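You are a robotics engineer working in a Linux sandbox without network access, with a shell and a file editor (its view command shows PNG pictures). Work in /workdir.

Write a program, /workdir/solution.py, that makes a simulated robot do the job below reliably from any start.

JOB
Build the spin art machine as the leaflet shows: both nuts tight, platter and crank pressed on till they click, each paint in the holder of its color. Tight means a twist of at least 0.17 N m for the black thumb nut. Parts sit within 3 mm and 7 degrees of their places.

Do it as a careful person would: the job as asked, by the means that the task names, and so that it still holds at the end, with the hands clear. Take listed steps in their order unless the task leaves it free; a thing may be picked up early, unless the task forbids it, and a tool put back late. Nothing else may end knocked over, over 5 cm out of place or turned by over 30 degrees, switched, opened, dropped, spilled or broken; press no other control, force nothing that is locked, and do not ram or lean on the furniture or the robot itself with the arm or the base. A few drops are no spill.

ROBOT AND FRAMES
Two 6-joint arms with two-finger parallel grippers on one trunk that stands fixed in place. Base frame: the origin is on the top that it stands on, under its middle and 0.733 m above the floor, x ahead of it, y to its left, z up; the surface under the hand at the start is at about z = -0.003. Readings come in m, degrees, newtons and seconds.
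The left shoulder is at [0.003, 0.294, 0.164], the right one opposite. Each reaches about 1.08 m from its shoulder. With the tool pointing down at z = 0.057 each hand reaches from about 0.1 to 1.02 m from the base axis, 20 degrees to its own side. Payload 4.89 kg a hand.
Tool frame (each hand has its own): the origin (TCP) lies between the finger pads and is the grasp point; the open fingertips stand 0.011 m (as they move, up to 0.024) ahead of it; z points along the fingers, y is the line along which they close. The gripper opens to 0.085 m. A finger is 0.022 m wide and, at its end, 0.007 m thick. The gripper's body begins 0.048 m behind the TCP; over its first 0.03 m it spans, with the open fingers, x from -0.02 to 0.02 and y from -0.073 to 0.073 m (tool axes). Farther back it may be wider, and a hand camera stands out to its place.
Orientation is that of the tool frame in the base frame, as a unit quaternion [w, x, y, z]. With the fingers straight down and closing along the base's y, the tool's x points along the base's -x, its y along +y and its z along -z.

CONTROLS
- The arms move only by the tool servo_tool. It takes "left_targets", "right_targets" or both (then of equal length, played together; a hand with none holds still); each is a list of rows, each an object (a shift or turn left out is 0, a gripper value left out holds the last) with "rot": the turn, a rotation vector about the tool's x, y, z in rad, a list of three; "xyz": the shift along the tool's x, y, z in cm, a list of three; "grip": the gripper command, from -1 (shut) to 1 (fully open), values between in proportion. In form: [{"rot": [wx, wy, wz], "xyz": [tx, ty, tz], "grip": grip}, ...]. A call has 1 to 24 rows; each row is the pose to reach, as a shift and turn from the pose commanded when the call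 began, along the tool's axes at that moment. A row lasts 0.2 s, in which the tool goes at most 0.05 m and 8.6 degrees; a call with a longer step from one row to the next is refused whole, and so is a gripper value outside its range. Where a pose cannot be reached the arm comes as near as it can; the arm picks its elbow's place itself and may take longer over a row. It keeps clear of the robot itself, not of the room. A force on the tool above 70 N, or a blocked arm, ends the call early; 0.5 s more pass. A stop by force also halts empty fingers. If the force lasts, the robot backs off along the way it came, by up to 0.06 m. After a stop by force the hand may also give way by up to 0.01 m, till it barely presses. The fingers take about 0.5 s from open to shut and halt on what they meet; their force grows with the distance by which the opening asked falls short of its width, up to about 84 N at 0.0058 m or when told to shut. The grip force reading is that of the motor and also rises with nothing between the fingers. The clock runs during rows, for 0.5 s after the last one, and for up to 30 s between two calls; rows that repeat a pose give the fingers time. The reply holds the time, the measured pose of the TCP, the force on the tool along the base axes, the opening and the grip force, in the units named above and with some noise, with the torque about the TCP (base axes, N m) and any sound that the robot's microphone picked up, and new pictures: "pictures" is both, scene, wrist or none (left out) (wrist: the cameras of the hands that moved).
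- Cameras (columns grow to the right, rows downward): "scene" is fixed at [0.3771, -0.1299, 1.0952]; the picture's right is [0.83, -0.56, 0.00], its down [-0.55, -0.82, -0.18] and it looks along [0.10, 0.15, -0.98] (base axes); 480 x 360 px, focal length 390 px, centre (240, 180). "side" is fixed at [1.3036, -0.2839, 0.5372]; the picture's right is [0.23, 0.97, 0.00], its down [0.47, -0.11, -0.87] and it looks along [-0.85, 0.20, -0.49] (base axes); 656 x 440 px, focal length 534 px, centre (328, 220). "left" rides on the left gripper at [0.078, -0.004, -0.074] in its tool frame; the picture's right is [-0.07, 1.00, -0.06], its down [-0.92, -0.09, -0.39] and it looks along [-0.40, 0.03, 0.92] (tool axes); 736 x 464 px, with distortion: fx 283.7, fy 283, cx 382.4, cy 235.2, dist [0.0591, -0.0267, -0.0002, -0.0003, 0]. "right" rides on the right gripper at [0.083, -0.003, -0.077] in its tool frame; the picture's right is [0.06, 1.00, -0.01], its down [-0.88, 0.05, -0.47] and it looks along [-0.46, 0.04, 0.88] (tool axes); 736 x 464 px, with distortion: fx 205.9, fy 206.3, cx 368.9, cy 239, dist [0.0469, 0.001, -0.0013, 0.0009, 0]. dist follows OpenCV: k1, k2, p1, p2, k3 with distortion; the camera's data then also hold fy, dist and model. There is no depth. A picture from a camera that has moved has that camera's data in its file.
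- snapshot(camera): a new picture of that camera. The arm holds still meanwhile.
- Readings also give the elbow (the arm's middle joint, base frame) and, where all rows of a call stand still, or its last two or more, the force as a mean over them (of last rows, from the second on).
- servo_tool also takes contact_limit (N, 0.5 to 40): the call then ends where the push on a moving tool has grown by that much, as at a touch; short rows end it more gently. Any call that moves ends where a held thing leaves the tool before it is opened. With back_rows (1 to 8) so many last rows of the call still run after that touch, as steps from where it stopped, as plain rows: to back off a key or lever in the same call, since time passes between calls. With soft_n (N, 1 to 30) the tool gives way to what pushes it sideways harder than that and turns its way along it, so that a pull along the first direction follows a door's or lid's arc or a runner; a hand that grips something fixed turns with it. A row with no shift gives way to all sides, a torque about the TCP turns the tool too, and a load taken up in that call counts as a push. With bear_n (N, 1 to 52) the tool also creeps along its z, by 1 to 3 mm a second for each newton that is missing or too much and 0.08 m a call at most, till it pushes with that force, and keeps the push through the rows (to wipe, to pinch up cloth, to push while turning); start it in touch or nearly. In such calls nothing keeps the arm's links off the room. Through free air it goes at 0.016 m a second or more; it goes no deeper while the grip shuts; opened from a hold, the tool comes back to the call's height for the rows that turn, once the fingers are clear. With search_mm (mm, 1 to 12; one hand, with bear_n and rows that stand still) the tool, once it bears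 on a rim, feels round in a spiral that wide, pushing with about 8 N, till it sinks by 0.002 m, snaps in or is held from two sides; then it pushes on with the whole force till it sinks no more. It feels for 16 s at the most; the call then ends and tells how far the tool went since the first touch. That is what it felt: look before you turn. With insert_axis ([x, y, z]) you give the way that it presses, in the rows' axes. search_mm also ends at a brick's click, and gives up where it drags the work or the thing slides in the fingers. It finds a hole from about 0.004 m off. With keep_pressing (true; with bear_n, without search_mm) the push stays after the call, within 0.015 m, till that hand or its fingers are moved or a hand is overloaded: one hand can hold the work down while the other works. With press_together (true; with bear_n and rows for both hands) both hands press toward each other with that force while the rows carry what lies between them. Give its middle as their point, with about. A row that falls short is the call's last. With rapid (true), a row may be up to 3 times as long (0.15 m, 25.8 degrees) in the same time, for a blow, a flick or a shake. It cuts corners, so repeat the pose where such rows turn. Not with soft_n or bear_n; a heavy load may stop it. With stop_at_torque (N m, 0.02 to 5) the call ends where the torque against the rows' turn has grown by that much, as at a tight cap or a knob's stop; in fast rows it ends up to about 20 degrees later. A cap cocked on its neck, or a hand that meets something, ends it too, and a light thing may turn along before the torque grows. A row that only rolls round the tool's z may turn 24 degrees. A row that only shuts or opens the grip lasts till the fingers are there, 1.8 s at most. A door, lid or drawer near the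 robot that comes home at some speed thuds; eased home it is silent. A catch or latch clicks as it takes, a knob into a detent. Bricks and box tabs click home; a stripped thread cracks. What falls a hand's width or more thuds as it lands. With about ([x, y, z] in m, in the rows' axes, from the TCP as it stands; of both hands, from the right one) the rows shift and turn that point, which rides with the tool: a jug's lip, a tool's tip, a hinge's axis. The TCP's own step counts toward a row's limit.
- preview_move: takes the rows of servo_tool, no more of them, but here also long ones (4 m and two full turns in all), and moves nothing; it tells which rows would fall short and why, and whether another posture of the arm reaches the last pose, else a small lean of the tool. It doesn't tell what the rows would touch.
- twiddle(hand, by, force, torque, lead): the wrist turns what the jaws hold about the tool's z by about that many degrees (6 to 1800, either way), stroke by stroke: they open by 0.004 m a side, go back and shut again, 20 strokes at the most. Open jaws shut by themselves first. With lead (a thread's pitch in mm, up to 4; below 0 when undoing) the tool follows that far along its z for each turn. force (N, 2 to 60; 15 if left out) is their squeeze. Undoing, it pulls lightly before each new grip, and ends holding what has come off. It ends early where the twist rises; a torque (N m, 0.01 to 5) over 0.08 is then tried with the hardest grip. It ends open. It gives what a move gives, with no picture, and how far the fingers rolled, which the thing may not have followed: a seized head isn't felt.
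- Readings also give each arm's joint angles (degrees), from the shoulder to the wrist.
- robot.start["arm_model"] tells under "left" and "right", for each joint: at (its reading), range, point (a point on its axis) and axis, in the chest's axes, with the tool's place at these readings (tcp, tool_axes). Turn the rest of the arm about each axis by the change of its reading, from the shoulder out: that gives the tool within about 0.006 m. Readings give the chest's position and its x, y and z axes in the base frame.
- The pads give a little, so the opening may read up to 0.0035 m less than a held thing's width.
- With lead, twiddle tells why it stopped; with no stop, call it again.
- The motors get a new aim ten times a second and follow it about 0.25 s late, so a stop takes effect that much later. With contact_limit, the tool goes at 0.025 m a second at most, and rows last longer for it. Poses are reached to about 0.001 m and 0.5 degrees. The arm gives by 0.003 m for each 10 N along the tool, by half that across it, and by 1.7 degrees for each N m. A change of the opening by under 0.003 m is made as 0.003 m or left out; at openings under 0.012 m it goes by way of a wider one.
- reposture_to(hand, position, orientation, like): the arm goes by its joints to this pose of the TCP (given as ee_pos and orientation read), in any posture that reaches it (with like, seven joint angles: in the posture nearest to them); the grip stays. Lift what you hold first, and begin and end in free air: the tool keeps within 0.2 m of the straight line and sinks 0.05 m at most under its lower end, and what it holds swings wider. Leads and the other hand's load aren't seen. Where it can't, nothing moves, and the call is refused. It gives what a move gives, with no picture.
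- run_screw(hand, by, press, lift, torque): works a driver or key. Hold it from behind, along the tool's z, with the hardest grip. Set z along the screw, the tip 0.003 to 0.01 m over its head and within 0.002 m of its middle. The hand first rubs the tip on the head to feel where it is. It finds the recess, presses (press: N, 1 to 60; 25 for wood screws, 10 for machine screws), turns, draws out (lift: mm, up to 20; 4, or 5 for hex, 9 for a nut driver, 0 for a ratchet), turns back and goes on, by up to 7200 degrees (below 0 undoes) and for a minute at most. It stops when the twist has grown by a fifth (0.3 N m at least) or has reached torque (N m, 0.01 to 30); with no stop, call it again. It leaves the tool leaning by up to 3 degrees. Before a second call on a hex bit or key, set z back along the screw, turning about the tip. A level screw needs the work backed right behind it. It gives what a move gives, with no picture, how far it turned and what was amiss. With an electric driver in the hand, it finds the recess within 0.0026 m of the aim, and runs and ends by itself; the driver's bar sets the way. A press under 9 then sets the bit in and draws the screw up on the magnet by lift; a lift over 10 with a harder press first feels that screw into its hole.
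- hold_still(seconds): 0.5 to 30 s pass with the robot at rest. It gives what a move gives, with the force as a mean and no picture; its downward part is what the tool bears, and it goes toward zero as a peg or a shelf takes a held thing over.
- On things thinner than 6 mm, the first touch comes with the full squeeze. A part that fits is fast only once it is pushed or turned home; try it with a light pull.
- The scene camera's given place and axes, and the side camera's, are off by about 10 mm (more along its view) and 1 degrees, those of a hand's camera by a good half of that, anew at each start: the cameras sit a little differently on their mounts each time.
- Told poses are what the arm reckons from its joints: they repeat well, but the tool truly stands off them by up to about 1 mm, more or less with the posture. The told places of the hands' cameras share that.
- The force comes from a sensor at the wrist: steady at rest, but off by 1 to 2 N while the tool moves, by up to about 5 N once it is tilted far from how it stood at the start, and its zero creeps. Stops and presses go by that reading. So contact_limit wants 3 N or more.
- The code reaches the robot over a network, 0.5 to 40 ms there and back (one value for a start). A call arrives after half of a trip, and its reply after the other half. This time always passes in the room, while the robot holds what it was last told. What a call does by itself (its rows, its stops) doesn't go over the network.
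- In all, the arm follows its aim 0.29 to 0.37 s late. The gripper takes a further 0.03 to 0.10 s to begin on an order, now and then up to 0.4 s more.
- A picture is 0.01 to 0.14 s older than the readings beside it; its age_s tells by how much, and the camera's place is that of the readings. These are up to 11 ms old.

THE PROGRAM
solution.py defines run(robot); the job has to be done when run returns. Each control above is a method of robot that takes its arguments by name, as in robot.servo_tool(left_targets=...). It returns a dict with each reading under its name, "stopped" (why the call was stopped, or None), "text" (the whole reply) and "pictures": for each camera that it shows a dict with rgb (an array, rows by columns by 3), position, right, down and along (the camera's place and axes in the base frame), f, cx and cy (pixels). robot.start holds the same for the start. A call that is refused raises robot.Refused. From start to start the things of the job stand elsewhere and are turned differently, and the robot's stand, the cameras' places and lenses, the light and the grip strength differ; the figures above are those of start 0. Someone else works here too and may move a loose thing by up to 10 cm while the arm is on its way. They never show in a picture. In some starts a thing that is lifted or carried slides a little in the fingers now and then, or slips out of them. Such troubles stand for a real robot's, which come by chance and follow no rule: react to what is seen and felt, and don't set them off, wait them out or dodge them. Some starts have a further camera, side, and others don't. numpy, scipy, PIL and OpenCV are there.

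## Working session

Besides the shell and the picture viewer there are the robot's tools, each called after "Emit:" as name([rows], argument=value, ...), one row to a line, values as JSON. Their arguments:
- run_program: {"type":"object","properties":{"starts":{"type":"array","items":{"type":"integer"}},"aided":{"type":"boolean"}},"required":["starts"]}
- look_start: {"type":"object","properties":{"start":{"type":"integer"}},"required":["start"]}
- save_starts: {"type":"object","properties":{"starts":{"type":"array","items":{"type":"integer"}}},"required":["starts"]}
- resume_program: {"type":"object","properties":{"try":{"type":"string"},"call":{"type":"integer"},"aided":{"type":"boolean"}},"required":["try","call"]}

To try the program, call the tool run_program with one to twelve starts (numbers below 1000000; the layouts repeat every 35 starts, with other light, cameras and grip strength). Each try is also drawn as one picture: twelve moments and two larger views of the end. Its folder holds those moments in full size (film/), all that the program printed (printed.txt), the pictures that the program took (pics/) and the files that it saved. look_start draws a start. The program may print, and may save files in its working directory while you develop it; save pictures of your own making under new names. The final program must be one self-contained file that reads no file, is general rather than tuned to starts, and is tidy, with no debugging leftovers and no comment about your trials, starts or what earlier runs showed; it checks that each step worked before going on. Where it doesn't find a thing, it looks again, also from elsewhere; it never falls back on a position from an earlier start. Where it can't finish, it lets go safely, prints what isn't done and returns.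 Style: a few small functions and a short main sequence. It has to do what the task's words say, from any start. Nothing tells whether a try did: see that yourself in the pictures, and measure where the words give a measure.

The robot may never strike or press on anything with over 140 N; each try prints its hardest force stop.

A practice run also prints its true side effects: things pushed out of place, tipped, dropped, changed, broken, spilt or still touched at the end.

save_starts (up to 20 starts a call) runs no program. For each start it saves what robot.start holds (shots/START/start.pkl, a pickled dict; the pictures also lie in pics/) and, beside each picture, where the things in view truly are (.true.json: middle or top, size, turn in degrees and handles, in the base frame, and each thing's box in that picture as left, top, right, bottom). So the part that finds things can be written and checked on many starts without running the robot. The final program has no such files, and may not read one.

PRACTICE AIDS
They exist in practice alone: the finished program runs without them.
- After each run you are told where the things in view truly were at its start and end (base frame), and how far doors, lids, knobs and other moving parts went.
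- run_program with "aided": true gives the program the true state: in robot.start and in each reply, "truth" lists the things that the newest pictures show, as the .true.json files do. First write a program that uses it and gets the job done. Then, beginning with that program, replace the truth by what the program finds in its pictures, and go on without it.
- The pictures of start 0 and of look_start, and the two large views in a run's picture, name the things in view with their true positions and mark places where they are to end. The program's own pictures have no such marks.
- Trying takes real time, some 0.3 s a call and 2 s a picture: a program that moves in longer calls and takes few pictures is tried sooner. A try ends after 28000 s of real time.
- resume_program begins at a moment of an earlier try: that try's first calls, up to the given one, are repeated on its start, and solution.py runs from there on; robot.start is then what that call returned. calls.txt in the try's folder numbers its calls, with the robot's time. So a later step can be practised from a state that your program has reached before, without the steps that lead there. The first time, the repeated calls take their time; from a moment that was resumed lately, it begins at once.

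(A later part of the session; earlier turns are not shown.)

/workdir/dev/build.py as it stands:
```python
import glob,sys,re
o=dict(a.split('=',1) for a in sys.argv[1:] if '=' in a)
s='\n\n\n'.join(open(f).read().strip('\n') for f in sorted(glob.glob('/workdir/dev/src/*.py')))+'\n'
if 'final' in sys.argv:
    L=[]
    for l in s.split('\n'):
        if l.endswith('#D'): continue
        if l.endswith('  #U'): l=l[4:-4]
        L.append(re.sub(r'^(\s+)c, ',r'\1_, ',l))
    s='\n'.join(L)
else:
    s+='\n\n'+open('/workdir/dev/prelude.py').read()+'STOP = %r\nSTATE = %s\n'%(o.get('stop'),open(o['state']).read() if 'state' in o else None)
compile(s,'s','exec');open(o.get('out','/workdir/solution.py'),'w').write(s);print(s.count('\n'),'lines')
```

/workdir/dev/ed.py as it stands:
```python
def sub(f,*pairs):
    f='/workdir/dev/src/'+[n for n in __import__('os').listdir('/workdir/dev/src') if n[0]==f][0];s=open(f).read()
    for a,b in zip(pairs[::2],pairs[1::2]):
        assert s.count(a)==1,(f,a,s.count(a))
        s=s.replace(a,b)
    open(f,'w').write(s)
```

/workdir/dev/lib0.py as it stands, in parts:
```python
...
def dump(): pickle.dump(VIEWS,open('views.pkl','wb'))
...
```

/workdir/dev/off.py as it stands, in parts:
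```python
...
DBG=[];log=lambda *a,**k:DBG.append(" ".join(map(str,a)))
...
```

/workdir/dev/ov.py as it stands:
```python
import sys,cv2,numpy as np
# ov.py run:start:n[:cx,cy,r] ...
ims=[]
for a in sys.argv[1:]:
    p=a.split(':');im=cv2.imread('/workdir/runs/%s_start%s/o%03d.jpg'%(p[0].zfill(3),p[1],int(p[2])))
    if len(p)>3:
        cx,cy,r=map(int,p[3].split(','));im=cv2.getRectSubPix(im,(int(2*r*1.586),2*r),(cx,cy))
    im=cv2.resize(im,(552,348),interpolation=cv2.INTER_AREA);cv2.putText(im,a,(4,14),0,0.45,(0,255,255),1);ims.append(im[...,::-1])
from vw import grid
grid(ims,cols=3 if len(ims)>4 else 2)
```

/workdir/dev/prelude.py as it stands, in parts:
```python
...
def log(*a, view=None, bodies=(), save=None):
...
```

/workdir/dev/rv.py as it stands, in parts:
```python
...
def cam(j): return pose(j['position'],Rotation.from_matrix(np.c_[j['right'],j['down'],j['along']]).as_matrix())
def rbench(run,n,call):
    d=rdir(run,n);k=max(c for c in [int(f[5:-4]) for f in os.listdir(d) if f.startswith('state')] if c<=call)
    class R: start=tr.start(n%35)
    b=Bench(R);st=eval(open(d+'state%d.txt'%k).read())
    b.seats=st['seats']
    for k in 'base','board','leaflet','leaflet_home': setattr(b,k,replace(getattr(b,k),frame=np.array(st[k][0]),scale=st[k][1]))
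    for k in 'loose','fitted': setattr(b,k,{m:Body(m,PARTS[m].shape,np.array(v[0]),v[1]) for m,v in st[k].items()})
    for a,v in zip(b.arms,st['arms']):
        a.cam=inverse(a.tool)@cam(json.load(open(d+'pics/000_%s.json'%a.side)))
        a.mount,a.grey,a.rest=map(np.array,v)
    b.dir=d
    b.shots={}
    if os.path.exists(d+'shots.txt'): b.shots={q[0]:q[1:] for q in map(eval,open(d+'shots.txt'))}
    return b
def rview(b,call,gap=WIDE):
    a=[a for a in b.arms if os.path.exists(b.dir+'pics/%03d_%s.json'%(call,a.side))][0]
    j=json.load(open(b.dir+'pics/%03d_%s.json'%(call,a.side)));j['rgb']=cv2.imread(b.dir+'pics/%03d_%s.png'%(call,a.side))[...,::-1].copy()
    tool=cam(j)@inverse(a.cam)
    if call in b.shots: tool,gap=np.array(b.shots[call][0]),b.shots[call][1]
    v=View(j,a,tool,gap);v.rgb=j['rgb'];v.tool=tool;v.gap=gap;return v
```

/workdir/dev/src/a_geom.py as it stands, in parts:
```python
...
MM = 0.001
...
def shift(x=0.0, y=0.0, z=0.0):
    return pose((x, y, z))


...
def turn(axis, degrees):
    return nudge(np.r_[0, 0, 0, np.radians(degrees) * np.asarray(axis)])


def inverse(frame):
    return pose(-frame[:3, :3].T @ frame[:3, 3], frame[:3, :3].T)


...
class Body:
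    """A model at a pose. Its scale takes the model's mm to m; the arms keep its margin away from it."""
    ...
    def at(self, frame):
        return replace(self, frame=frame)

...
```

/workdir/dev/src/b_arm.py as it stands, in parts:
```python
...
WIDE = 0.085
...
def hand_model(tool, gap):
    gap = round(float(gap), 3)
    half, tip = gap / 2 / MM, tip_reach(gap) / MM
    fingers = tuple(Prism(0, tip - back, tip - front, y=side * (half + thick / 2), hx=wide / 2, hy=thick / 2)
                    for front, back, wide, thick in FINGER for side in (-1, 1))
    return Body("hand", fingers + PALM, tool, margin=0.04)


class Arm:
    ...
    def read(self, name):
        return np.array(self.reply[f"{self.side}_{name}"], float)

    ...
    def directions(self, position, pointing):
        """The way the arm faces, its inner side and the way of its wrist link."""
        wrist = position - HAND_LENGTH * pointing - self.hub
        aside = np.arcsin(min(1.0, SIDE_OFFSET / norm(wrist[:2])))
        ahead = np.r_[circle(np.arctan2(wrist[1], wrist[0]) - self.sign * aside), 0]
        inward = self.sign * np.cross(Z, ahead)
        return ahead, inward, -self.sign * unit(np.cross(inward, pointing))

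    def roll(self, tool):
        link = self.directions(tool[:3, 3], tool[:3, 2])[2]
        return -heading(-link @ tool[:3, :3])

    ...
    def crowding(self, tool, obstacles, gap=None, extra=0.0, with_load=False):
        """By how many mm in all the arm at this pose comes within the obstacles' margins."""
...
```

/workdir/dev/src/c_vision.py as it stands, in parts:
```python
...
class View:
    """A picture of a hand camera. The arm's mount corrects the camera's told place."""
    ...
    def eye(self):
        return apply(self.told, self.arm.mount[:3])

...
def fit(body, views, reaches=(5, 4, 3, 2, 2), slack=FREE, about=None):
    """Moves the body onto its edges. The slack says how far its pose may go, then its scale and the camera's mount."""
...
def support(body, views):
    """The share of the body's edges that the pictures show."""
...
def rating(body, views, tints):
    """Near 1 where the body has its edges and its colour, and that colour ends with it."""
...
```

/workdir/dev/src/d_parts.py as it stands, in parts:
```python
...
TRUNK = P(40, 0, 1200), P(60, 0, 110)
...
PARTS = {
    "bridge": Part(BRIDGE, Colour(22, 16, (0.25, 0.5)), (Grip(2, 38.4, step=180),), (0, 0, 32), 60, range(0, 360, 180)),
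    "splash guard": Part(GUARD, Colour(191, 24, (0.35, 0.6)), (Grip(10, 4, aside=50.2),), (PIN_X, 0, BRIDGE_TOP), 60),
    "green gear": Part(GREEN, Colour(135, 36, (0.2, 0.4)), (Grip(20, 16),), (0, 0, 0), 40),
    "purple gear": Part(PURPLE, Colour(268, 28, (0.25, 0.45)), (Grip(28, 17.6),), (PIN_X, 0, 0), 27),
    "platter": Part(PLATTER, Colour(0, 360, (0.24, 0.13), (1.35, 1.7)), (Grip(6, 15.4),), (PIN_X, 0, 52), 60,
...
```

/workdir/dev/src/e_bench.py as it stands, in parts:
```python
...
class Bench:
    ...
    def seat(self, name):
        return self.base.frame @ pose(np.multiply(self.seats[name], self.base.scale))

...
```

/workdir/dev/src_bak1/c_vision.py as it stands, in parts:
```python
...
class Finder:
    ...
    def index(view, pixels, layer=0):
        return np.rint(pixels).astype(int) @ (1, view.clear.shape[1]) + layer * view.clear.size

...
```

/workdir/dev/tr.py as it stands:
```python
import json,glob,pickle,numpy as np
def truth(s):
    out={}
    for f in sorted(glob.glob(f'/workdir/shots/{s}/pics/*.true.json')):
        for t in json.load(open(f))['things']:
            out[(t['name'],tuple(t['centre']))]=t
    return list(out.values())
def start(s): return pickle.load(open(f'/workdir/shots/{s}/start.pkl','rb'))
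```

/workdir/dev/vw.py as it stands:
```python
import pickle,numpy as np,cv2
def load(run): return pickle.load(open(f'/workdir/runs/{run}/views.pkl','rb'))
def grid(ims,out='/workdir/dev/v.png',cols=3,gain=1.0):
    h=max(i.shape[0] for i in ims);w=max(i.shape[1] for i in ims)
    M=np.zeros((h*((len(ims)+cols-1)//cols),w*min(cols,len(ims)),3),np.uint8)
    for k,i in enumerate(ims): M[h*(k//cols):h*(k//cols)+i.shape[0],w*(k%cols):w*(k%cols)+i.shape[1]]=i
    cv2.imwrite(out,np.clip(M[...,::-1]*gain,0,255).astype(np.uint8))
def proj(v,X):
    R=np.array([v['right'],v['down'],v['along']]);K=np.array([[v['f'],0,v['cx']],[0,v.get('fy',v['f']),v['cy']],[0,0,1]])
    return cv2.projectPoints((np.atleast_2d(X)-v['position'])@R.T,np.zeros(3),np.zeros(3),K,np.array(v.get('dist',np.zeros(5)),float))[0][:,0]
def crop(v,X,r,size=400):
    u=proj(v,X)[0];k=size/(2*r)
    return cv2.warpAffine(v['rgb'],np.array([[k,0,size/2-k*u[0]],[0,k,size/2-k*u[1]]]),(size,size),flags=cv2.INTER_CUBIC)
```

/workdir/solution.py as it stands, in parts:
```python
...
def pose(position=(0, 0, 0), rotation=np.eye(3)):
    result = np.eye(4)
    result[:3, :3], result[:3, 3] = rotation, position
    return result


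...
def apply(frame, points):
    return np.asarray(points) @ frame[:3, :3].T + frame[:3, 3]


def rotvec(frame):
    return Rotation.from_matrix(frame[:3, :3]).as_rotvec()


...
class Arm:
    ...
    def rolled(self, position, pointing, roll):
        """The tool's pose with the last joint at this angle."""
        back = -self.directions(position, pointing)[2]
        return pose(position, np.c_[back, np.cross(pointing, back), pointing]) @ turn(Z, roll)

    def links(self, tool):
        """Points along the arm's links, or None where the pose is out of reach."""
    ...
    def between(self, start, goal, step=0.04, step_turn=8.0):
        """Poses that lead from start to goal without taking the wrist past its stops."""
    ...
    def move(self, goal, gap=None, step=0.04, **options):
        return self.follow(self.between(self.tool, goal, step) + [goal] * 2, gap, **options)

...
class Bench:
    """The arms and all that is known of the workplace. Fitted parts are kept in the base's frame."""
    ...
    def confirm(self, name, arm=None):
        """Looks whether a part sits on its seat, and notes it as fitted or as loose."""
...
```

```bash
cd /workdir/dev; python - <<'E'
s=open('rv.py').read()
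s=s.replace("    b.shots={}\n","    b.shots={}\n    b.pic=dict(zip([int(l.split()[0]) for l in open(d+'calls.txt') if 'snapshot' in l],sorted([f[:-4] for f in os.listdir(d+'pics') if f.endswith('png') and f[:4]!='000_'],key=lambda f:int(f.split('_')[0]))))\n")
s=s[:s.index('def rview')]+'''def rview(b,call,gap=WIDE):
    f=b.pic[call];a=[a for a in b.arms if a.side in f][0]
    j=json.load(open(b.dir+'pics/'+f+'.json'));j['rgb']=cv2.imread(b.dir+'pics/'+f+'.png')[...,::-1].copy()
    tool=cam(j)@inverse(a.cam)
    if call in b.shots: tool,gap=np.array(b.shots[call][0]),b.shots[call][1]
    v=View(j,a,tool,gap);v.rgb=j['rgb'];v.tool=tool;v.gap=gap;return v
'''
open('rv.py','w').write(s)
from rv import *
b=rbench(11,2,460)
V=[rview(b,c) for c in (458,460)]
body=b.loose['platter']
ideal=body.at(shift(z=0.0015)@b.seat('platter'))
for yaw in range(0,360,45):
  f=fit(ideal.at(ideal.frame@turn(Z,yaw)),V,slack=(0.01,0.01,0.01,0,0,0.2))
  print(((f.position-ideal.position)/MM).round(1),support(f,V),rating(f,V,[PARTS['platter'].colour(v) for v in V]))
E
```

```text
[0.2 0.5 0.4] 0.7489025549210576 0.7489025549210576
[0.2 0.5 0.4] 0.7490245349782152 0.7490245349782152
[0.2 0.5 0.4] 0.7491588566303589 0.7491588566303589
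[0.2 0.5 0.4] 0.7490245349782156 0.7490245349782156
[0.2 0.5 0.4] 0.7468706697967977 0.7468706697967977
[0.2 0.5 0.4] 0.7494632162400003 0.7494632162400003
[0.2 0.5 0.4] 0.7490333729375325 0.7490333729375325
[0.2 0.5 0.4] 0.7494632162400009 0.7494632162400009
```

```bash
cd /workdir/dev; diff ../runs/011_start2/solution.py ../solution.py && echo same; python ov.py 11:2:82:565,280,130 11:2:81:565,280,130; python - <<'E'
from rv import *
b=rbench(11,2,460)
V=[rview(b,c) for c in (458,460)]
b.inspect=lambda *a:V
b.loose['platter']=b.loose['platter'].at(shift(z=0.0018)@b.seat('platter')@turn(Z,75))
b.confirm('platter');print(DBG)
E
```

```text
same
['  base moved [ 0.2  0.5 -0.1] 0.05 deg sup 0.72', '  confirm 0.69 [-0.2 -0.   1.1]']
```

View /workdir/dev/v.png

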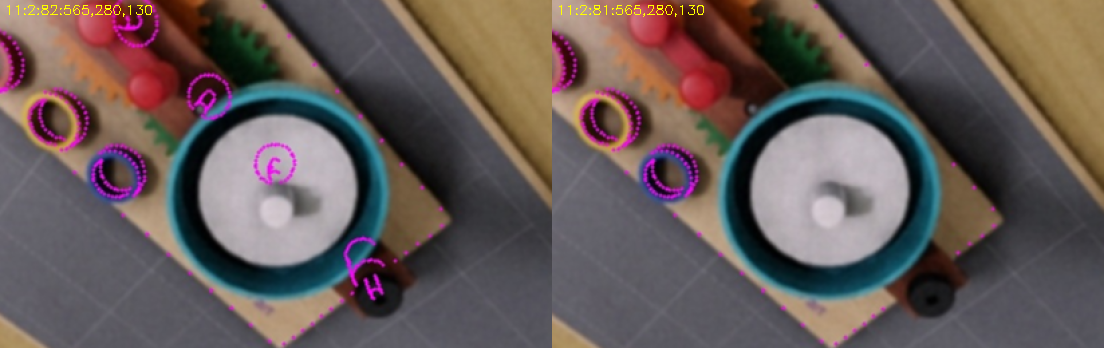

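```bash
cd /workdir/runs; python - <<'E'
import glob,numpy as np
for f in sorted(glob.glob('011_start16/state*'),key=lambda f:int(f.split('state')[1][:-4])):
    R=np.array(eval(open(f).read())['base'][0])[:3,:3];print('%.0e'%abs(R@R.T-np.eye(3)).max(),end=' ')
E
echo; for s in 4 7 14 15 16 22 2 12 1 31; do grep -B1 "SLID" 011_start$s/log.txt | grep load | sed "s/^/$s: /; s/  */ /g"; grep "left the" 011_start$s/log.txt | cut -c1-20 | sed "s/^/$s: /"; done; cd ../dev; bash lg 011 4 "== first nut" 24 "seek\|inspect\|base\b.*(\|T .*gear" | cut -c1-110;  bash lg 011 2 "== bridge" 30 "seek\|inspect\|base\b.*(\|T .*[ne] gear" | cut -c1-110
```

```text
7e-19 2e-15 6e-14 2e-12 4e-11 3e-09 1e-14 4e-13 3e-11 2e-09 6e-08 2e-06 
4: 134 241 load 0.46/0.46 [-0.1 -0.1 0.3] [-0.1 0. -2.6] gap 15.2 [o011]
4: 201 351 load 0.62/0.62 [-0.4 -0.4 -0.1] [ 0. -0.1 -0. ] gap 36.9 [o027]
4: 203 353 load 0.64/0.64 [-0.9 -0. 0.8] [-0.5 -0. 0. ] gap 36.9 [o029]
4:  305  549 TROUBLE th
7: 191 322 load 0.47/0.47 [-0.1 -0. 0.3] [ 0. -0.4 0. ] gap 36.9 [o027]
7: 193 323 load 0.51/0.51 [ 0.2 -0.2 -0.3] [-0.2 0.1 0.1] gap 36.9 [o029]
7: 218 366 load 0.64/0.64 [-2.7 -0.2 2.2] [ 1.2 -2. -0. ] gap 24.4 [o035]
7: 447 1117 load 0.52/0.52 [-0.4 -0.6 1. ] [0.7 0.5 0. ] gap 22.9 [o083]
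7: 486 1181 load 0.56/0.56 [-0.7 -0.4 1.2] [-0.1 0.8 0. ] gap 22.9 [o089]
14: 110 197 load 0.43/0.43 [-0.5 -0.2 -0.8] [ 0.7 -1.3 0.9] gap 16.8 [o005]
14: 224 385 load 0.72/0.72 [1.3 0.2 0.4] [0.2 0.5 0.1] gap 35.2 [o029]
14: 226 387 load 0.66/0.66 [-0.4 0.2 0.8] [ 0. -0.2 -0.2] gap 35.2 [o031]
14:  195  337 TROUBLE th
15: 201 348 load 0.72/0.72 [-1.2 -0.2 1.1] [ 0.2 -0. -0. ] gap 35.6 [o027]
15: 203 349 load 0.67/0.67 [ 0.8 -0.2 -0.9] [0. 0.1 0. ] gap 35.6 [o029]
15: 277 640 load 0.41/0.42 [-1.8 -0.4 -2.6] [ 0.3 -12.6 -0. ] gap 22.7 [o044]
15: 279 642 load 0.47/0.49 [-2. 0.3 3.9] [-0.4 10.4 -0. ] gap 22.7 [o046]
16: 197 349 load 0.55/0.55 [0. 0.2 0.4] [0. 0.1 0.3] gap 35.6 [o027]
16: 199 350 load 0.56/0.56 [ 0.2 -0.1 -1. ] [-1.1 0.6 -0.1] gap 35.6 [o029]
16: 330 715 load 0.57/0.57 [-0.2 0.3 -0.4] [-0.2 -1.9 -0. ] gap 23.6 [o054]
16: 430 1040 load 0.51/0.51 [-0. 0.5 -0.2] [-2.4 -0.9 -0.2] gap 16.8 [o073]
16: 563 1258 load 0.51/0.51 [ 0.9 -0.3 2.2] [ 0.4 -0.1 0. ] gap 22.0 [o105]
2: 136 235 load 0.61/0.61 [0.1 0.2 0.5] [ 0.1 -0.2 -2.9] gap 15.2 [o011]
2: 237 415 load 0.61/0.61 [0.3 0.3 0.2] [-0.2 -0.6 0. ] gap 36.7 [o032]
2:  219  388 TROUBLE th
12: 107 188 load 0.38/0.38 [ 1.8 0.7 -0.9] [-0.5 4.8 -0.8] gap 17.2 [o003]
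12: 171 296 load 0.56/0.56 [0.1 0.4 0.8] [-0.8 -0. -0.3] gap 17.6 [o021]
12: 197 342 load 0.56/0.56 [-0.4 -0.4 0.5] [ 0.3 -0.3 -0. ] gap 37.2 [o027]
12: 353 756 load 0.59/0.59 [-2.8 -0.1 3. ] [ 0.1 -3.7 0. ] gap 24.0 [o056]
31: 198 342 load 0.55/0.55 [-0.9 0.3 1.3] [-0.3 -0.7 -0. ] gap 35.3 [o027]
31: 200 343 load 0.64/0.64 [-0.8 -0.3 0.6] [-0.1 0. 0. ] gap 35.3 [o029]
 212 368 ===== first nut
 220 382 grasp first nut at [ 0.4655 -0.3394 0.0104] tilt 0 right cost 4.9 pitch 0 tooltilt 0 gripz 4 crowd 0.
 222 385 before grasp 0.56 [ 0.1 -0.4 0. ] [o033]
 224 389 T black thumb nut (0.466, -0.34, 0.018) 0 -168.0
 224 389 gap 24.8 of 23.9 34.1 [ 0.4 -0.6 0.7]
 225 389 load 0.00/0.00 [ 0.1 -0. 0.7] [-0.2 -0.4 -0. ] gap 24.8 [o034]
 225 389 TROUBLE the first nut does not sit right in the fingers | []
 226 392 T black thumb nut (0.465, -0.339, 0.068) 0 -168.0
 226 392 set down first nut [ 0.503 -0.276 0.01 ] cost -9.2 tilt 0 tooltilt 0
 227 397 T black thumb nut (0.504, -0.275, 0.042) 0 -48.0
 228 400 T black thumb nut (0.503, -0.276, 0.018) 0 -48.0
 228 400 at 0.2 [0.7 0.8 2.7]
 237 411 grasp first nut at [ 0.5033 -0.2757 0.0103] tilt 0 right cost 5.4 pitch 0 tooltilt 0 gripz 4 crowd 0.
 239 414 before grasp 0.66 [-0.4 0. 0. ] [o035]
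 241 419 gap 23.6 of 23.9 34.1 [-0.4 -0.1 0.4]
 242 419 load 0.08/0.08 [-0.8 0.4 0.9] [ 0.1 0.6 -0. ] gap 23.6 [o036]
 242 419 TROUBLE the first nut does not sit right in the fingers | []
 243 422 T black thumb nut (0.503, -0.275, 0.068) 0 -48.0
 243 422 set down first nut [ 0.529 -0.27 0.01 ] cost -9.3 tilt 0 tooltilt 0
 244 424 T black thumb nut (0.529, -0.269, 0.042) 0 -64.0
 245 427 T black thumb nut (0.529, -0.269, 0.018) 0 -63.0
 245 427 at 0.6 [ 0.8 -0.4 0.8]
 297 531 grasp first nut at [ 0.5289 -0.2695 0.0105] tilt 0 right cost 5.7 pitch 0 tooltilt 0 gripz 4 crowd 0.
 300 538 before grasp 0.61 [0.1 0.3 0. ] [o037]
 179 309 ===== bridge
 186 318 grasp bridge at [ 0.6837 -0.0771 0.0033] tilt 0 right cost 12.9 pitch -35 tooltilt 35 gripz 2 crowd 0
 188 322 before grasp 0.78 [0.3 0.6 0. ] [o025]
 190 328 T gear bridge (0.683, -0.077, 0.007) 0 85.0
 190 328 gap 36.7 of 37.3 58.4 [1. 1.3 2.3]
 191 328 load 0.24/0.24 [-0.2 -0.2 0.5] [-0.2 -0.1 0. ] gap 36.7 [o026]
 192 330 T gear bridge (0.684, -0.078, 0.037) 1 85.0
 193 332 T gear bridge (0.683, -0.078, 0.138) 1 85.0
 194 337 T gear bridge (0.521, -0.062, 0.132) 7 -100.0
 195 339 T gear bridge (0.515, -0.062, 0.134) 3 -94.0
 196 340 T gear bridge (0.514, -0.062, 0.099) 3 -94.0
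 197 340 load 0.08/0.12 [-2.9 0.8 -3.2] [-0.8 -8.7 -0.6] gap 36.7 [o027]
 197 340 TROUBLE the bridge does not sit right in the fingers | []
 198 343 T gear bridge (0.514, -0.062, 0.149) 3 -94.0
 198 343 set down bridge [ 0.539 -0.347 0.003] cost -9.2 tilt 0 tooltilt 35
 199 345 T gear bridge (0.514, -0.062, 0.178) 3 -94.0
 200 351 T gear bridge (0.527, -0.246, 0.176) 51 82.0
 201 355 T gear bridge (0.537, -0.348, 0.178) 3 20.0
 202 356 T gear bridge (0.537, -0.347, 0.028) 4 20.0
 203 360 T gear bridge (0.537, -0.348, 0.007) 0 20.0
 203 360 at 3.7 [ 1.6 -0.1 0. ]
 212 371 grasp bridge at [ 0.5368 -0.3482 0.0029] tilt 2 right cost 6.6 pitch 0 tooltilt 2 gripz 2 crowd 0.0
 215 381 before grasp 0.89 [-0.1 0.1 -0. ] [o028]
 217 386 gap 37.2 of 37.3 58.6 [ 1.7 -0.8 -1.1]
 218 386 load 0.78/0.78 [ 0.4 0.1 -0.1] [ 1.5 -0.1 -0. ] gap 37.2 [o029]
 219 388 T gear bridge (0.537, -0.347, 0.007) 0 20.0
 219 388 TROUBLE the right arm was stopped: stopped in row 6 (right hand): the held thing left the tool | ['si
 228 399 grasp bridge at [ 0.5367 -0.3476 0.0028] tilt 0 right cost 6.0 pitch 0 tooltilt 0 gripz 2 crowd 0.0
 230 404 before grasp 0.87 [ 0. -0.1 0. ] [o030]
 232 409 gap 36.7 of 37.3 57.6 [ 1.5 -0.2 1. ]
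```

```bash
cd /workdir/runs; python - <<'E'
import re,glob
for d in sorted(glob.glob('011_start*')):
    L=open(d+'/log.txt').read().split('\n');out=[];name=None;T=None;st=0
    for l in L:
        m=re.search(r'grasp (.*?) at',l)
        if m and 'before' not in l:
            name=m.group(1);key={'first nut':'nut','second nut':'nut'}.get(name,name.replace(' paint',''));st=0;T0=None
            if 'paint' in name: key=key+'.*dropper'
        m=re.search(r'  T (.*) \((.*)\) (\S+) (\S+)',l)
        if m and name and re.search(key,m.group(1)): T=[float(x)*1000 for x in m.group(2).split(',')]+[m.group(3)]
        if '  load' in l:
            st+=1
            if st==2: T0=T
        if 'lowered' in l: low=l.split()[4]
        if 'confirm' in l and T0:
            out.append('%s %d,%d,%d t%s l%s'%(name[:3],T0[0]-T[0],T0[1]-T[1],T0[2]-T[2],T0[3],low));T0=None
    print(d[9:],' | '.join(out))
E
```

```text
1 pur -1,1,49 t0 l-0.1 | gre -1,-1,62 t0 l0.9
12 pur 0,1,50 t0 l0.5 | gre 0,-1,61 t0 l0.5 | ora -1,-1,49 t1 l-0.2 | bri -1,1,49 t0 l0.2 | fir 0,1,31 t1 l5.8 | sec 9,35,35 t0 l8.5
13 
14 pur 1,0,49 t1 l0.9 | gre -1,1,62 t0 l0.5 | ora 0,0,49 t1 l0.1 | bri 0,-1,49 t180 l0.3 | fir 1,2,28 t0 l7.3 | sec -6,1,28 t0 l7.1 | spl 2,-3,39 t0 l1.6
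15 pur 0,1,50 t0 l-0.9 | gre 0,0,61 t0 l0.3 | ora -1,0,49 t1 l0.4 | bri -1,-1,49 t0 l0.1 | fir 1,1,29 t0 l6.8 | sec 3,17,33 t0 l7.3
16 pur 0,-1,48 t0 l0.1 | gre 0,1,61 t0 l0.7 | ora -1,-1,49 t0 l0.7 | bri -1,-1,49 t1 l1.6 | fir -1,0,28 t1 l6.0 | sec 0,-1,29 t1 l7.4 | spl 1,0,39 t0 l0.9 | cra -2,0,30 t0 l0.6 | pla -2,-1,29 t0 l1.0 | red -1,0,37 t1 l0.4 | yel 0,1,36 t0 l1.0 | blu 1,-2,32 t0 l1.0
2 pur -1,-1,49 t0 l0.5 | gre 0,1,61 t0 l0.9 | ora -1,1,49 t0 l0.4 | bri 0,0,49 t0 l0.9 | fir 1,0,30 t0 l5.8 | sec -1,0,30 t0 l5.9 | spl 2,0,38 t0 l1.9 | cra -1,1,28 t0 l2.1 | pla -1,-1,29 t1 l1.8
22 pur 0,0,49 t0 l0.5 | gre -1,0,62 t0 l0.5
31 pur 0,0,49 t0 l0.4 | gre 1,0,62 t0 l0.2 | ora 0,0,49 t1 l0.9 | bri 6,-4,49 t0 l-1.0 | fir 1,1,27 t0 l8.5 | sec 1,2,30 t1 l5.8 | spl 2,-2,39 t0 l1.2
4 pur 0,0,49 t0 l-0.0 | gre -1,0,61 t0 l0.8 | ora 0,0,49 t0 l0.6 | bri 0,0,50 t0 l-0.4
7 pur 0,0,49 t0 l-0.5 | gre 0,-1,60 t0 l1.4 | ora 0,0,48 t0 l0.3 | bri -3,2,49 t1 l0.5 | fir 4,1,27 t1 l4.9 | sec 1,2,26 t1 l8.9 | spl 2,0,39 t0 l1.3 | cra 1,-2,29 t1 l0.6 | pla -2,1,28 t1 l1.7 | red 2,-1,38 t1 l-1.3 | yel -1,-1,37 t0 l-0.2 | blu -1,0,36 t0 l1.4
9 
```

```bash
cd /workdir/dev; bash lg 011 4 "^ 300 " 14 "seek\|inspect\|base\b.*(\|T .*gear" | cut -c1-110;  bash lg 011 14 "== bridge" 32 "seek\|inspect\|base\b.*(\|T .*[ne] gear" | cut -c1-120; bash lg 011 7 "== purple" 400 | grep "====="| tr '\n' ' '
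```

```text
 300 538 before grasp 0.61 [0.1 0.3 0. ] [o037]
 302 542 gap 24.5 of 23.9 34.4 [0.2 0.2 1. ]
 303 542 load 0.00/0.00 [-0.6 0.3 0.5] [-0.7 0.3 0. ] gap 24.5 [o038]
 303 542 TROUBLE the first nut does not sit right in the fingers | []
 304 546 T black thumb nut (0.529, -0.269, 0.068) 0 -63.0
 304 546 set down first nut [ 0.508 -0.27 0.01 ] cost -9.3 tilt 0 tooltilt 0
 305 549 T black thumb nut (0.552, -0.261, 0.018) 180 -11.0
 305 549 TROUBLE the right arm was stopped: stopped in row 14 (right hand): the held thing left the tool | ['i
 335 624 grasp first nut at [ 0.5512 -0.2618 0.0091] tilt 0 right cost 5.9 pitch 0 tooltilt 0 gripz 4 crowd 0.
 338 639 before grasp 0.34 [ 0.6 -0.7 0. ] [o039]
 340 643 gap 23.6 of 23.9 34.7 [0.8 0. 0.9]
 341 643 load 0.08/0.08 [ 4.1 0.1 -5.5] [-0.1 17.2 0. ] gap 23.6 [o040]
 341 643 TROUBLE the first nut does not sit right in the fingers | []
 342 646 T black thumb nut (0.551, -0.261, 0.068) 180 -11.0
 179 308 ===== bridge
 186 316 grasp bridge at [ 0.6406 -0.0008 0.0033] tilt 0 left cost 8.4 pitch 0 tooltilt 0 gripz 2 crowd 0.0
 189 327 before grasp 0.79 [-0.4 0.8 0. ] [o025]
 191 332 T gear bridge (0.641, -0.002, 0.008) 0 95.0
 191 332 gap 35.2 of 35.6 88.5 [-1.1 -0.5 0.5]
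 192 332 load 0.76/0.76 [ 0.8 -0.2 0.6] [0.2 0.1 0. ] gap 35.2 [o026]
 193 333 T gear bridge (0.641, 0.0, 0.037) 0 94.0
 194 335 T gear bridge (0.64, 0.0, 0.062) 0 94.0
 195 337 T gear bridge (0.521, -0.014, 0.036) 175 97.0
 195 337 TROUBLE the left arm was stopped: stopped in row 7 (left hand): the held thing left the tool | ['sition: [-0.00
 212 364 grasp bridge at [ 0.5215 -0.0135 0.0307] tilt 5 right cost 13.0 pitch -35 tooltilt 30 gripz 2 crowd 1.0
 216 374 before grasp 0.67 [-0.2 0.5 -0.1] [o027]
 218 379 T gear bridge (0.522, -0.013, 0.036) 175 97.0
 218 379 gap 35.2 of 35.6 88.5 [-0.5 -1. 1.1]
 219 379 load 0.72/0.72 [ 0.3 -0.2 -0.5] [-0.5 0.1 0.3] gap 35.2 [o028]
 220 381 T gear bridge (0.521, -0.014, 0.065) 175 97.0
 221 383 T gear bridge (0.521, -0.014, 0.116) 175 97.0
 222 384 T gear bridge (0.472, -0.019, 0.114) 179 96.0
 223 385 T gear bridge (0.473, -0.02, 0.101) 180 96.0
 224 385 load 0.72/0.72 [1.3 0.2 0.4] [0.2 0.5 0.1] gap 35.2 [o029]
 224 385 SLID
 224 385 base moved [-0.3 -0. 0.1] 0.07 deg sup 0.81 [o030]
 225 387 T gear bridge (0.472, -0.018, 0.086) 180 96.0
 226 387 load 0.66/0.66 [-0.4 0.2 0.8] [ 0. -0.2 -0.2] gap 35.2 [o031]
 226 387 SLID
 226 387 base moved [ 0.1 0.2 -0.5] 0.03 deg sup 0.77 [o032]
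 227 388 T gear bridge (0.473, -0.019, 0.083) 179 96.0
 228 393 T gear bridge (0.473, -0.019, 0.052) 180 96.0
 228 393 lowered to 0.3 [-0.8 -1. 1.8] off [0.2 0. ]
 235 402 base moved [0.3 0. 0.5] 0.05 deg sup 0.68 [o033]
 235 402 confirm 0.64 [0.2 0. 0.4] [o034]
 235 402 ===== first nut
 89 125 ===== purple gear  118 205 ===== green gear  146 248 ===== orange gear  174 291 ===== bridge  202 338 ===== first nut  252 603 ===== second nut  304 884 ===== splash guard  333 927 ===== crank  390 1028 ===== platter  427 1085 ===== red paint  468 1151 ===== yellow paint  497 1196 ===== blue paint 
```

```bash
cd /workdir/dev; python - <<'E'
from ed import sub
sub('a','''def inverse(frame):
    return pose(-frame[:3, :3].T @ frame[:3, 3], frame[:3, :3].T)


''','','norm = np.linalg.norm\n','norm, inverse = np.linalg.norm, np.linalg.inv\n')
E
python build.py out=/tmp/s.py; cat /tmp/s.py > ../solution.py; cat >> ../solution.py <<'E'

def run(robot):
    b=Bench(robot);rng=np.random.default_rng(int(1e4*robot.start['left_ee_pos'][0]));D=[]
    for arm in sorted(b.arms,key=lambda a:-a.sign*a.tool[1,3]):
        arm.move(shift(z=0.5-arm.tool[2,3])@arm.tool)
        arm.move(arm.rolled(arm.hub+apply(turn(Z,-arm.sign*25),(0.27,arm.sign*0.134,0.39)),-Z,0))
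    for arm in b.arms:
        for k in range(220):
            mid=arm.rolled(np.array([0.45,-arm.sign*0.3,0.3]),-Z,0)
            p=np.array([rng.uniform(0.12,0.85),-arm.sign*rng.uniform(-0.35,0.6),rng.uniform(0.01,0.33)])
            g=arm.rolled(p,-(turn(Z,rng.uniform(0,360))@turn(Y,rng.uniform(0,85)))[:3,2],rng.uniform(-165,165))
            if arm.links(g) is None: continue
            path=arm.between(mid,g,0.08,25)
            path=[mid]+path[::-1][::1+len(path)//23][::-1]
            steps=[inverse(arm.tool)@q for q in path]
            try: r=robot.preview_move(**{arm.side+'_targets':[{"xyz":(100*s[:3,3]).tolist(),"rot":rotvec(s).tolist()} for s in steps]})
            except robot.Refused as e: r=dict(text='REFUSED '+str(e))
            D.append((arm.side,path,{k:v for k,v in r.items() if k!='pictures'}))
    pickle.dump(D,open('prev.pkl','wb'))
E
```

```text
1474 lines
```

Emit:
run_program(starts=[4], aided=true)

```text
start 4: the program ran to its end; ended at 12 s after 349 calls; force stops 0; side effects: none; picture: runs/012_start4/film.png
truly, at the start (base frame, m): spin art base middle [0.509, 0.003, 0.043], turned 97.0 degrees; purple gear middle [0.715, 0.031, 0.039], turned -45.0 degrees; green gear middle [0.501, -0.224, 0.025], turned 13.0 degrees; orange gear middle [0.551, -0.418, 0.039], turned 78.0 degrees; gear bridge middle [0.658, 0.021, 0.015], turned 96.0 degrees; splash guard middle [0.443, 0.237, 0.025], turned 161.0 degrees; red paint dropper middle [0.645, 0.387, 0.039], turned -49.0 degrees; yellow paint dropper middle [0.69, 0.22, 0.039], turned 51.0 degrees; blue paint dropper middle [0.627, 0.342, 0.039], turned -38.0 degrees; black thumb nut middle [0.466, -0.339, 0.018], turned -168.0 degrees; black thumb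 nut middle [0.652, 0.433, 0.018], turned -71.0 degrees; white platter middle [0.468, 0.406, 0.023], turned 120.0 degrees; red crank middle [0.678, -0.269, 0.018], turned -57.0 degrees; grey work board middle [0.554, 0.008, 0.004], turned 97.0 degrees; spin art leaflet middle [0.234, -0.107, 0.131], turned 92.0 degrees
truly, at the end (base frame, m): spin art base middle [0.509, 0.003, 0.043], turned 97.0 degrees; purple gear middle [0.715, 0.031, 0.039], turned -45.0 degrees; green gear middle [0.501, -0.224, 0.025], turned 13.0 degrees; orange gear middle [0.551, -0.418, 0.039], turned 78.0 degrees; gear bridge middle [0.658, 0.021, 0.015], turned 96.0 degrees; splash guard middle [0.443, 0.237, 0.025], turned 161.0 degrees; red paint dropper middle [0.645, 0.387, 0.039], turned -49.0 degrees; yellow paint dropper middle [0.69, 0.22, 0.039], turned 51.0 degrees; blue paint dropper middle [0.627, 0.342, 0.039], turned -38.0 degrees; black thumb nut middle [0.466, -0.339, 0.018], turned -168.0 degrees; black thumb nut middle [0.652, 0.433, 0.018], turned -71.0 degrees; white platter middle [0.468, 0.406, 0.023], turned 120.0 degrees; red crank middle [0.678, -0.269, 0.018], turned -57.0 degrees
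```

```bash
cd /workdir/dev; python - <<'E'
import pickle,re,collections
D=pickle.load(open('/workdir/runs/012_start4/prev.pkl','rb'))
print(len(D),D[0][2])
C=collections.defaultdict(list)
for s,p,r in D: C[re.sub(r'left|right|[-\d.]+','',r['text'])[:110]].append(r)
for k,v in sorted(C.items(),key=lambda kv:-len(kv[1]))[:7]: print(len(v),str(v[0])[:700])
E
```

```text
345 {'stopped': None, 'text': 'every row is in reach', 'every row is in reach': '', 'truth': [{'name': 'spin art base', 'centre': [0.509, 0.003, 0.043], 'size': [0.305, 0.143, 0.067], 'yaw': 97.0, 'tilt': 0, 'foot_top_z': [0.01, 0.077]}, {'name': 'purple gear', 'centre': [0.715, 0.031, 0.039], 'size': [0.033, 0.034, 0.058], 'yaw': -45.0, 'tilt': 0, 'foot_top_z': [0.01, 0.068]}, {'name': 'green gear', 'centre': [0.501, -0.224, 0.025], 'size': [0.081, 0.08, 0.03], 'yaw': 13.0, 'tilt': 0, 'foot_top_z': [0.01, 0.04]}, {'name': 'orange gear', 'centre': [0.551, -0.418, 0.039], 'size': [0.081, 0.08, 0.058], 'yaw': 78.0, 'tilt': 0, 'foot_top_z': [0.01, 0.068]}, {'name': 'gear bridge', 'centre': [0.658, 0.021, 0.015], 'size': [0.294, 0.037, 0.01], 'yaw': 96.0, 'tilt': 0, 'foot_top_z': [0.01, 0.02]}, {'name': 'splash guard', 'centre': [0.443, 0.237, 0.025], 'size': [0.101, 0.101, 0.029], 'yaw': 161.0, 'tilt': 0, 'foot_top_z': [0.01, 0.039]}, {'name': 'red paint dropper', 'centre': [0.645, 0.387, 0.039], 'size': [0.023, 0.023, 0.058], 'yaw': -49.0, 'tilt': 0, 'foot_top_z': [0.01, 0.068]}, {'name': 'yellow paint dropper', 'centre': [0.69, 0.22, 0.039], 'size': [0.023, 0.023, 0.058], 'yaw': 51.0, 'tilt': 0, 'foot_top_z': [0.01, 0.068]}, {'name': 'blue paint dropper', 'centre': [0.627, 0.342, 0.039], 'size': [0.023, 0.023, 0.058], 'yaw': -38.0, 'tilt': 0, 'foot_top_z': [0.01, 0.068]}, {'name': 'black thumb nut', 'centre':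 [0.466, -0.339, 0.018], 'size': [0.025, 0.024, 0.015], 'yaw': -168.0, 'tilt': 0, 'foot_top_z': [0.01, 0.025]}, {'name': 'black thumb nut', 'centre': [0.652, 0.433, 0.018], 'size': [0.025, 0.024, 0.015], 'yaw': -71.0, 'tilt': 0, 'foot_top_z': [0.01, 0.025]}, {'name': 'white platter', 'centre': [0.468, 0.406, 0.023], 'size': [0.075, 0.075, 0.025], 'yaw': 120.0, 'tilt': 0, 'foot_top_z': [0.01, 0.035]}, {'name': 'red crank', 'centre': [0.678, -0.269, 0.018], 'size': [0.048, 0.017, 0.033], 'yaw': -57.0, 'tilt': 90, 'foot_top_z': [0.009, 0.028]}]}
289 {'stopped': None, 'text': 'every row is in reach', 'every row is in reach': '', 'truth': [{'name': 'spin art base', 'centre': [0.509, 0.003, 0.043], 'size': [0.305, 0.143, 0.067], 'yaw': 97.0, 'tilt': 0, 'foot_top_z': [0.01, 0.077]}, {'name': 'purple gear', 'centre': [0.715, 0.031, 0.039], 'size': [0.033, 0.034, 0.058], 'yaw': -45.0, 'tilt': 0, 'foot_top_z': [0.01, 0.068]}, {'name': 'green gear', 'centre': [0.501, -0.224, 0.025], 'size': [0.081, 0.08, 0.03], 'yaw': 13.0, 'tilt': 0, 'foot_top_z': [0.01, 0.04]}, {'name': 'orange gear', 'centre': [0.551, -0.418, 0.039], 'size': [0.081, 0.08, 0.058], 'yaw': 78.0, 'tilt': 0, 'foot_top_z': [0.01, 0.068]}, {'name': 'gear bridge', 'centre': [0.658, 
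10 {'stopped': None, 'text': "left hand would fall short: row 8 (row 8: the arm would meet the robot's body; short by 0.049 m and 10.0 degrees; no clear posture reaches the last pose from here; it does with the tool turned by [-4.0, -5.0, -13.0] degrees about the base axes)", 'left hand would fall short': "row 8 (row 8: the arm would meet the robot's body; short by 0.049 m and 10.0 degrees; no clear posture reaches the last pose from here; it does with the tool turned by [-4.0, -5.0, -13.0] degrees about the base axes)", 'truth': [{'name': 'spin art base', 'centre': [0.509, 0.003, 0.043], 'size': [0.305, 0.143, 0.067], 'yaw': 97.0, 'tilt': 0, 'foot_top_z': [0.01, 0.077]}, {'name': 'purple gear'
9 {'stopped': None, 'text': 'left hand would fall short: row 10 (row 10: joint 6 at its end (1 is at the shoulder); short by 0.001 m and 28.0 degrees; another posture of the arm reaches the last pose)', 'left hand would fall short': 'row 10 (row 10: joint 6 at its end (1 is at the shoulder); short by 0.001 m and 28.0 degrees; another posture of the arm reaches the last pose)', 'truth': [{'name': 'spin art base', 'centre': [0.509, 0.003, 0.043], 'size': [0.305, 0.143, 0.067], 'yaw': 97.0, 'tilt': 0, 'foot_top_z': [0.01, 0.077]}, {'name': 'purple gear', 'centre': [0.715, 0.031, 0.039], 'size': [0.033, 0.034, 0.058], 'yaw': -45.0, 'tilt': 0, 'foot_top_z': [0.01, 0.068]}, {'name': 'green gear', 'c
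7 {'stopped': None, 'text': 'left hand would fall short: row 9, 10 (row 9: the arm would meet the other arm; short by 0.021 m and 1.0 degrees; no clear posture reaches the last pose from here)', 'left hand would fall short': 'row 9, 10 (row 9: the arm would meet the other arm; short by 0.021 m and 1.0 degrees; no clear posture reaches the last pose from here)', 'truth': [{'name': 'spin art base', 'centre': [0.509, 0.003, 0.043], 'size': [0.305, 0.143, 0.067], 'yaw': 97.0, 'tilt': 0, 'foot_top_z': [0.01, 0.077]}, {'name': 'purple gear', 'centre': [0.715, 0.031, 0.039], 'size': [0.033, 0.034, 0.058], 'yaw': -45.0, 'tilt': 0, 'foot_top_z': [0.01, 0.068]}, {'name': 'green gear', 'centre': [0.501, 
7 {'stopped': None, 'text': 'left hand would fall short: row 10 (row 10: the arm would meet the other arm; short by 0.063 m and 298.0 degrees; no clear posture reaches the last pose from here)', 'left hand would fall short': 'row 10 (row 10: the arm would meet the other arm; short by 0.063 m and 298.0 degrees; no clear posture reaches the last pose from here)', 'truth': [{'name': 'spin art base', 'centre': [0.509, 0.003, 0.043], 'size': [0.305, 0.143, 0.067], 'yaw': 97.0, 'tilt': 0, 'foot_top_z': [0.01, 0.077]}, {'name': 'purple gear', 'centre': [0.715, 0.031, 0.039], 'size': [0.033, 0.034, 0.058], 'yaw': -45.0, 'tilt': 0, 'foot_top_z': [0.01, 0.068]}, {'name': 'green gear', 'centre': [0.501, 
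6 {'stopped': None, 'text': 'left hand would fall short: row 9, 10 (row 9: joint 6 at its end (1 is at the shoulder); short by 0.016 m and 77.0 degrees; another posture of the arm reaches the last pose)', 'left hand would fall short': 'row 9, 10 (row 9: joint 6 at its end (1 is at the shoulder); short by 0.016 m and 77.0 degrees; another posture of the arm reaches the last pose)', 'truth': [{'name': 'spin art base', 'centre': [0.509, 0.003, 0.043], 'size': [0.305, 0.143, 0.067], 'yaw': 97.0, 'tilt': 0, 'foot_top_z': [0.01, 0.077]}, {'name': 'purple gear', 'centre': [0.715, 0.031, 0.039], 'size': [0.033, 0.034, 0.058], 'yaw': -45.0, 'tilt': 0, 'foot_top_z': [0.01, 0.068]}, {'name': 'green gear'
6 {'stopped': None, 'text': 'left hand would fall short: row 11, 12, 13 (row 11: joint 6 at its end (1 is at the shoulder); short by 0.003 m and 34.0 degrees; another posture of the arm reaches the last pose)', 'left hand would fall short': 'row 11, 12, 13 (row 11: joint 6 at its end (1 is at the shoulder); short by 0.003 m and 34.0 degrees; another posture of the arm reaches the last pose)', 'truth': [{'name': 'spin art base', 'centre': [0.509, 0.003, 0.043], 'size': [0.305, 0.143, 0.067], 'yaw': 97.0, 'tilt': 0, 'foot_top_z': [0.01, 0.077]}, {'name': 'purple gear', 'centre': [0.715, 0.031, 0.039], 'size': [0.033, 0.034, 0.058], 'yaw': -45.0, 'tilt': 0, 'foot_top_z': [0.01, 0.068]}, {'name': 
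```

```bash
cd /workdir/dev; cat > t20.py <<'E'
from off import *
import re
D=pickle.load(open('/workdir/runs/012_start4/prev.pkl','rb'))
class R: start=tr.start(4)
b=Bench(R);A={a.side:a for a in b.arms}
for a in b.arms: a.rest=a.rolled(a.hub+apply(turn(Z,-a.sign*25),(0.27,a.sign*0.134,0.39)),-Z,0)
out=[]
for s,path,r in D:
    m=re.search(r'\(row (\d+): (.*?)[;(]',r['text']);a=A[s];o=[x for x in b.arms if x is not a][0]
    if not m: continue
    k=int(m.group(1))-1;p=path[k];ah,inw,link=a.directions(p[:3,3],p[:3,2]);L=a.links(p)
    j6=np.degrees(np.arccos(p[:3,2]@inw));pit=np.degrees(np.arctan2(p[:3,2]@ah,-p[2,2]))
    out.append('%s %s row %d/%d %s side %.0f pitch %.0f roll %.0f crowd %.0f'%(m.group(2)[-22:],s[0],k+1,len(path),p[:3,3].round(2),j6,pit,a.roll(p),a.crowding(p,[Body("trunk",TRUNK,margin=0.02),hand_model(o.rest,WIDE)],WIDE)))
print('\n'.join(sorted(out)))
E
python t20.py
```

```text
 meet the robot's body l row 6/6 [0.13 0.3  0.29] side 92 pitch -77 roll 135 crowd 86
 meet the robot's body l row 6/6 [0.27 0.47 0.07] side 95 pitch 7 roll 18 crowd 58
 meet the robot's body l row 6/7 [0.49 0.49 0.23] side 22 pitch 39 roll -14 crowd 1000
 meet the robot's body l row 8/14 [0.28 0.42 0.15] side 72 pitch -41 roll -56 crowd 74
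 meet the robot's body l row 8/8 [ 0.14 -0.06  0.04] side 100 pitch 49 roll -67 crowd 72
 meet the robot's body l row 8/8 [ 0.71 -0.08  0.11] side 151 pitch 25 roll -68 crowd 0
 meet the robot's body r row 10/10 [0.4  0.34 0.01] side 138 pitch 79 roll 120 crowd 37
 meet the robot's body r row 12/13 [ 0.43 -0.45  0.12] side 38 pitch -73 roll 104 crowd 0
 meet the robot's body r row 6/6 [ 0.22 -0.38  0.06] side 90 pitch -18 roll 11 crowd 107
 meet the robot's body r row 7/7 [ 0.16 -0.24  0.22] side 72 pitch -78 roll 52 crowd 62
 meet the robot's body r row 7/7 [ 0.17 -0.49  0.04] side 125 pitch -73 roll -51 crowd 23
 meet the robot's body r row 7/8 [ 0.76 -0.12  0.27] side 162 pitch 18 roll -84 crowd 0
 meet the robot's body r row 7/9 [ 0.24 -0.44  0.21] side 84 pitch -53 roll 41 crowd 39
 meet the robot's body r row 8/8 [ 0.49 -0.01  0.05] side 159 pitch 22 roll -73 crowd 0
 meet the robot's body r row 8/8 [0.48 0.03 0.18] side 159 pitch 23 roll -73 crowd 0
 meet the robot's body r row 9/10 [0.29 0.1  0.17] side 139 pitch 67 roll -109 crowd 45
joint 4 at its end  l row 6/6 [0.43 0.53 0.06] side 134 pitch 74 roll 98 crowd 20
joint 4 at its end  r row 6/6 [ 0.49 -0.4   0.07] side 106 pitch 74 roll -88 crowd 34
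joint 6 at its end  l row 10/10 [0.27 0.53 0.25] side 132 pitch -81 roll 157 crowd 0
joint 6 at its end  l row 11/13 [0.5  0.52 0.25] side 36 pitch -47 roll -135 crowd 0
joint 6 at its end  l row 8/10 [ 0.52 -0.03  0.26] side 91 pitch 4 roll 127 crowd 0
joint 6 at its end  l row 8/11 [ 0.3  -0.08  0.21] side 92 pitch 4 roll 110 crowd 0
joint 6 at its end  l row 8/8 [ 0.18 -0.03  0.25] side 87 pitch -17 roll 107 crowd 0
joint 6 at its end  l row 8/9 [ 0.39 -0.05  0.32] side 78 pitch -1 roll 121 crowd 0
joint 6 at its end  l row 8/9 [ 0.45 -0.05  0.19] side 89 pitch 18 roll 123 crowd 0
joint 6 at its end  l row 9/10 [ 0.47 -0.23  0.15] side 91 pitch -9 roll 108 crowd 0
joint 6 at its end  l row 9/11 [ 0.33 -0.12  0.22] side 81 pitch -6 roll 127 crowd 0
joint 6 at its end  l row 9/11 [ 0.65 -0.08  0.09] side 88 pitch -4 roll 129 crowd 0
joint 6 at its end  l row 9/11 [0.32 0.13 0.19] side 130 pitch 11 roll 130 crowd 0
joint 6 at its end  l row 9/12 [ 0.42 -0.16  0.24] side 136 pitch 14 roll 114 crowd 0
joint 6 at its end  l row 9/12 [0.35 0.07 0.13] side 144 pitch -21 roll 93 crowd 0
joint 6 at its end  l row 9/9 [0.46 0.13 0.18] side 131 pitch 13 roll 131 crowd 0
joint 6 at its end  l row 9/9 [0.48 0.17 0.27] side 95 pitch 8 roll 158 crowd 0
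joint 6 at its end  r row 8/11 [0.31 0.01 0.31] side 118 pitch -3 roll -108 crowd 0
joint 6 at its end  r row 8/8 [ 0.48 -0.23  0.08] side 84 pitch 9 roll -151 crowd 0
joint 6 at its end  r row 8/9 [0.3  0.03 0.18] side 90 pitch 15 roll -120 crowd 0
joint 6 at its end  r row 8/9 [0.64 0.06 0.24] side 51 pitch 15 roll -134 crowd 0
joint 6 at its end  r row 9/10 [ 0.78 -0.26  0.26] side 62 pitch 69 roll -146 crowd 0
joint 6 at its end  r row 9/11 [0.29 0.08 0.14] side 95 pitch -49 roll -109 crowd 0
joint 6 at its end  r row 9/12 [0.31 0.17 0.26] side 142 pitch 6 roll -91 crowd 0
joint 6 at its end  r row 9/9 [ 0.45 -0.27  0.02] side 118 pitch -42 roll -138 crowd 0
joint 6 at its end  r row 9/9 [0.3  0.29 0.16] side 100 pitch 11 roll -95 crowd 0
uld meet the other arm l row 10/10 [ 0.17 -0.27  0.12] side 60 pitch -20 roll 105 crowd 0
uld meet the other arm l row 10/10 [ 0.23 -0.35  0.1 ] side 96 pitch -1 roll 97 crowd 21
uld meet the other arm l row 8/8 [ 0.27 -0.18  0.11] side 121 pitch -9 roll 15 crowd 0
uld meet the other arm l row 9/10 [ 0.23 -0.23  0.18] side 95 pitch -8 roll -14 crowd 0
uld meet the other arm l row 9/10 [ 0.26 -0.24  0.13] side 154 pitch 47 roll -26 crowd 28
uld meet the other arm l row 9/9 [ 0.14 -0.22  0.21] side 65 pitch 31 roll -153 crowd 0
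uld meet the other arm r row 10/11 [0.27 0.28 0.06] side 91 pitch 1 roll -93 crowd 0
uld meet the other arm r row 7/7 [0.24 0.09 0.16] side 148 pitch -50 roll 12 crowd 0
uld meet the other arm r row 7/8 [0.23 0.01 0.31] side 130 pitch -26 roll -33 crowd 4
uld meet the other arm r row 8/8 [0.37 0.17 0.09] side 155 pitch -5 roll 98 crowd 5
uld meet the other arm r row 9/10 [0.19 0.2  0.16] side 112 pitch -12 roll -31 crowd 0
uld meet the other arm r row 9/10 [0.22 0.21 0.16] side 120 pitch 24 roll 18 crowd 9
uld meet the other arm r row 9/10 [0.24 0.25 0.07] side 90 pitch 0 roll 40 crowd 0
uld meet the other arm r row 9/9 [0.13 0.22 0.23] side 54 pitch -11 roll 116 crowd 0
```

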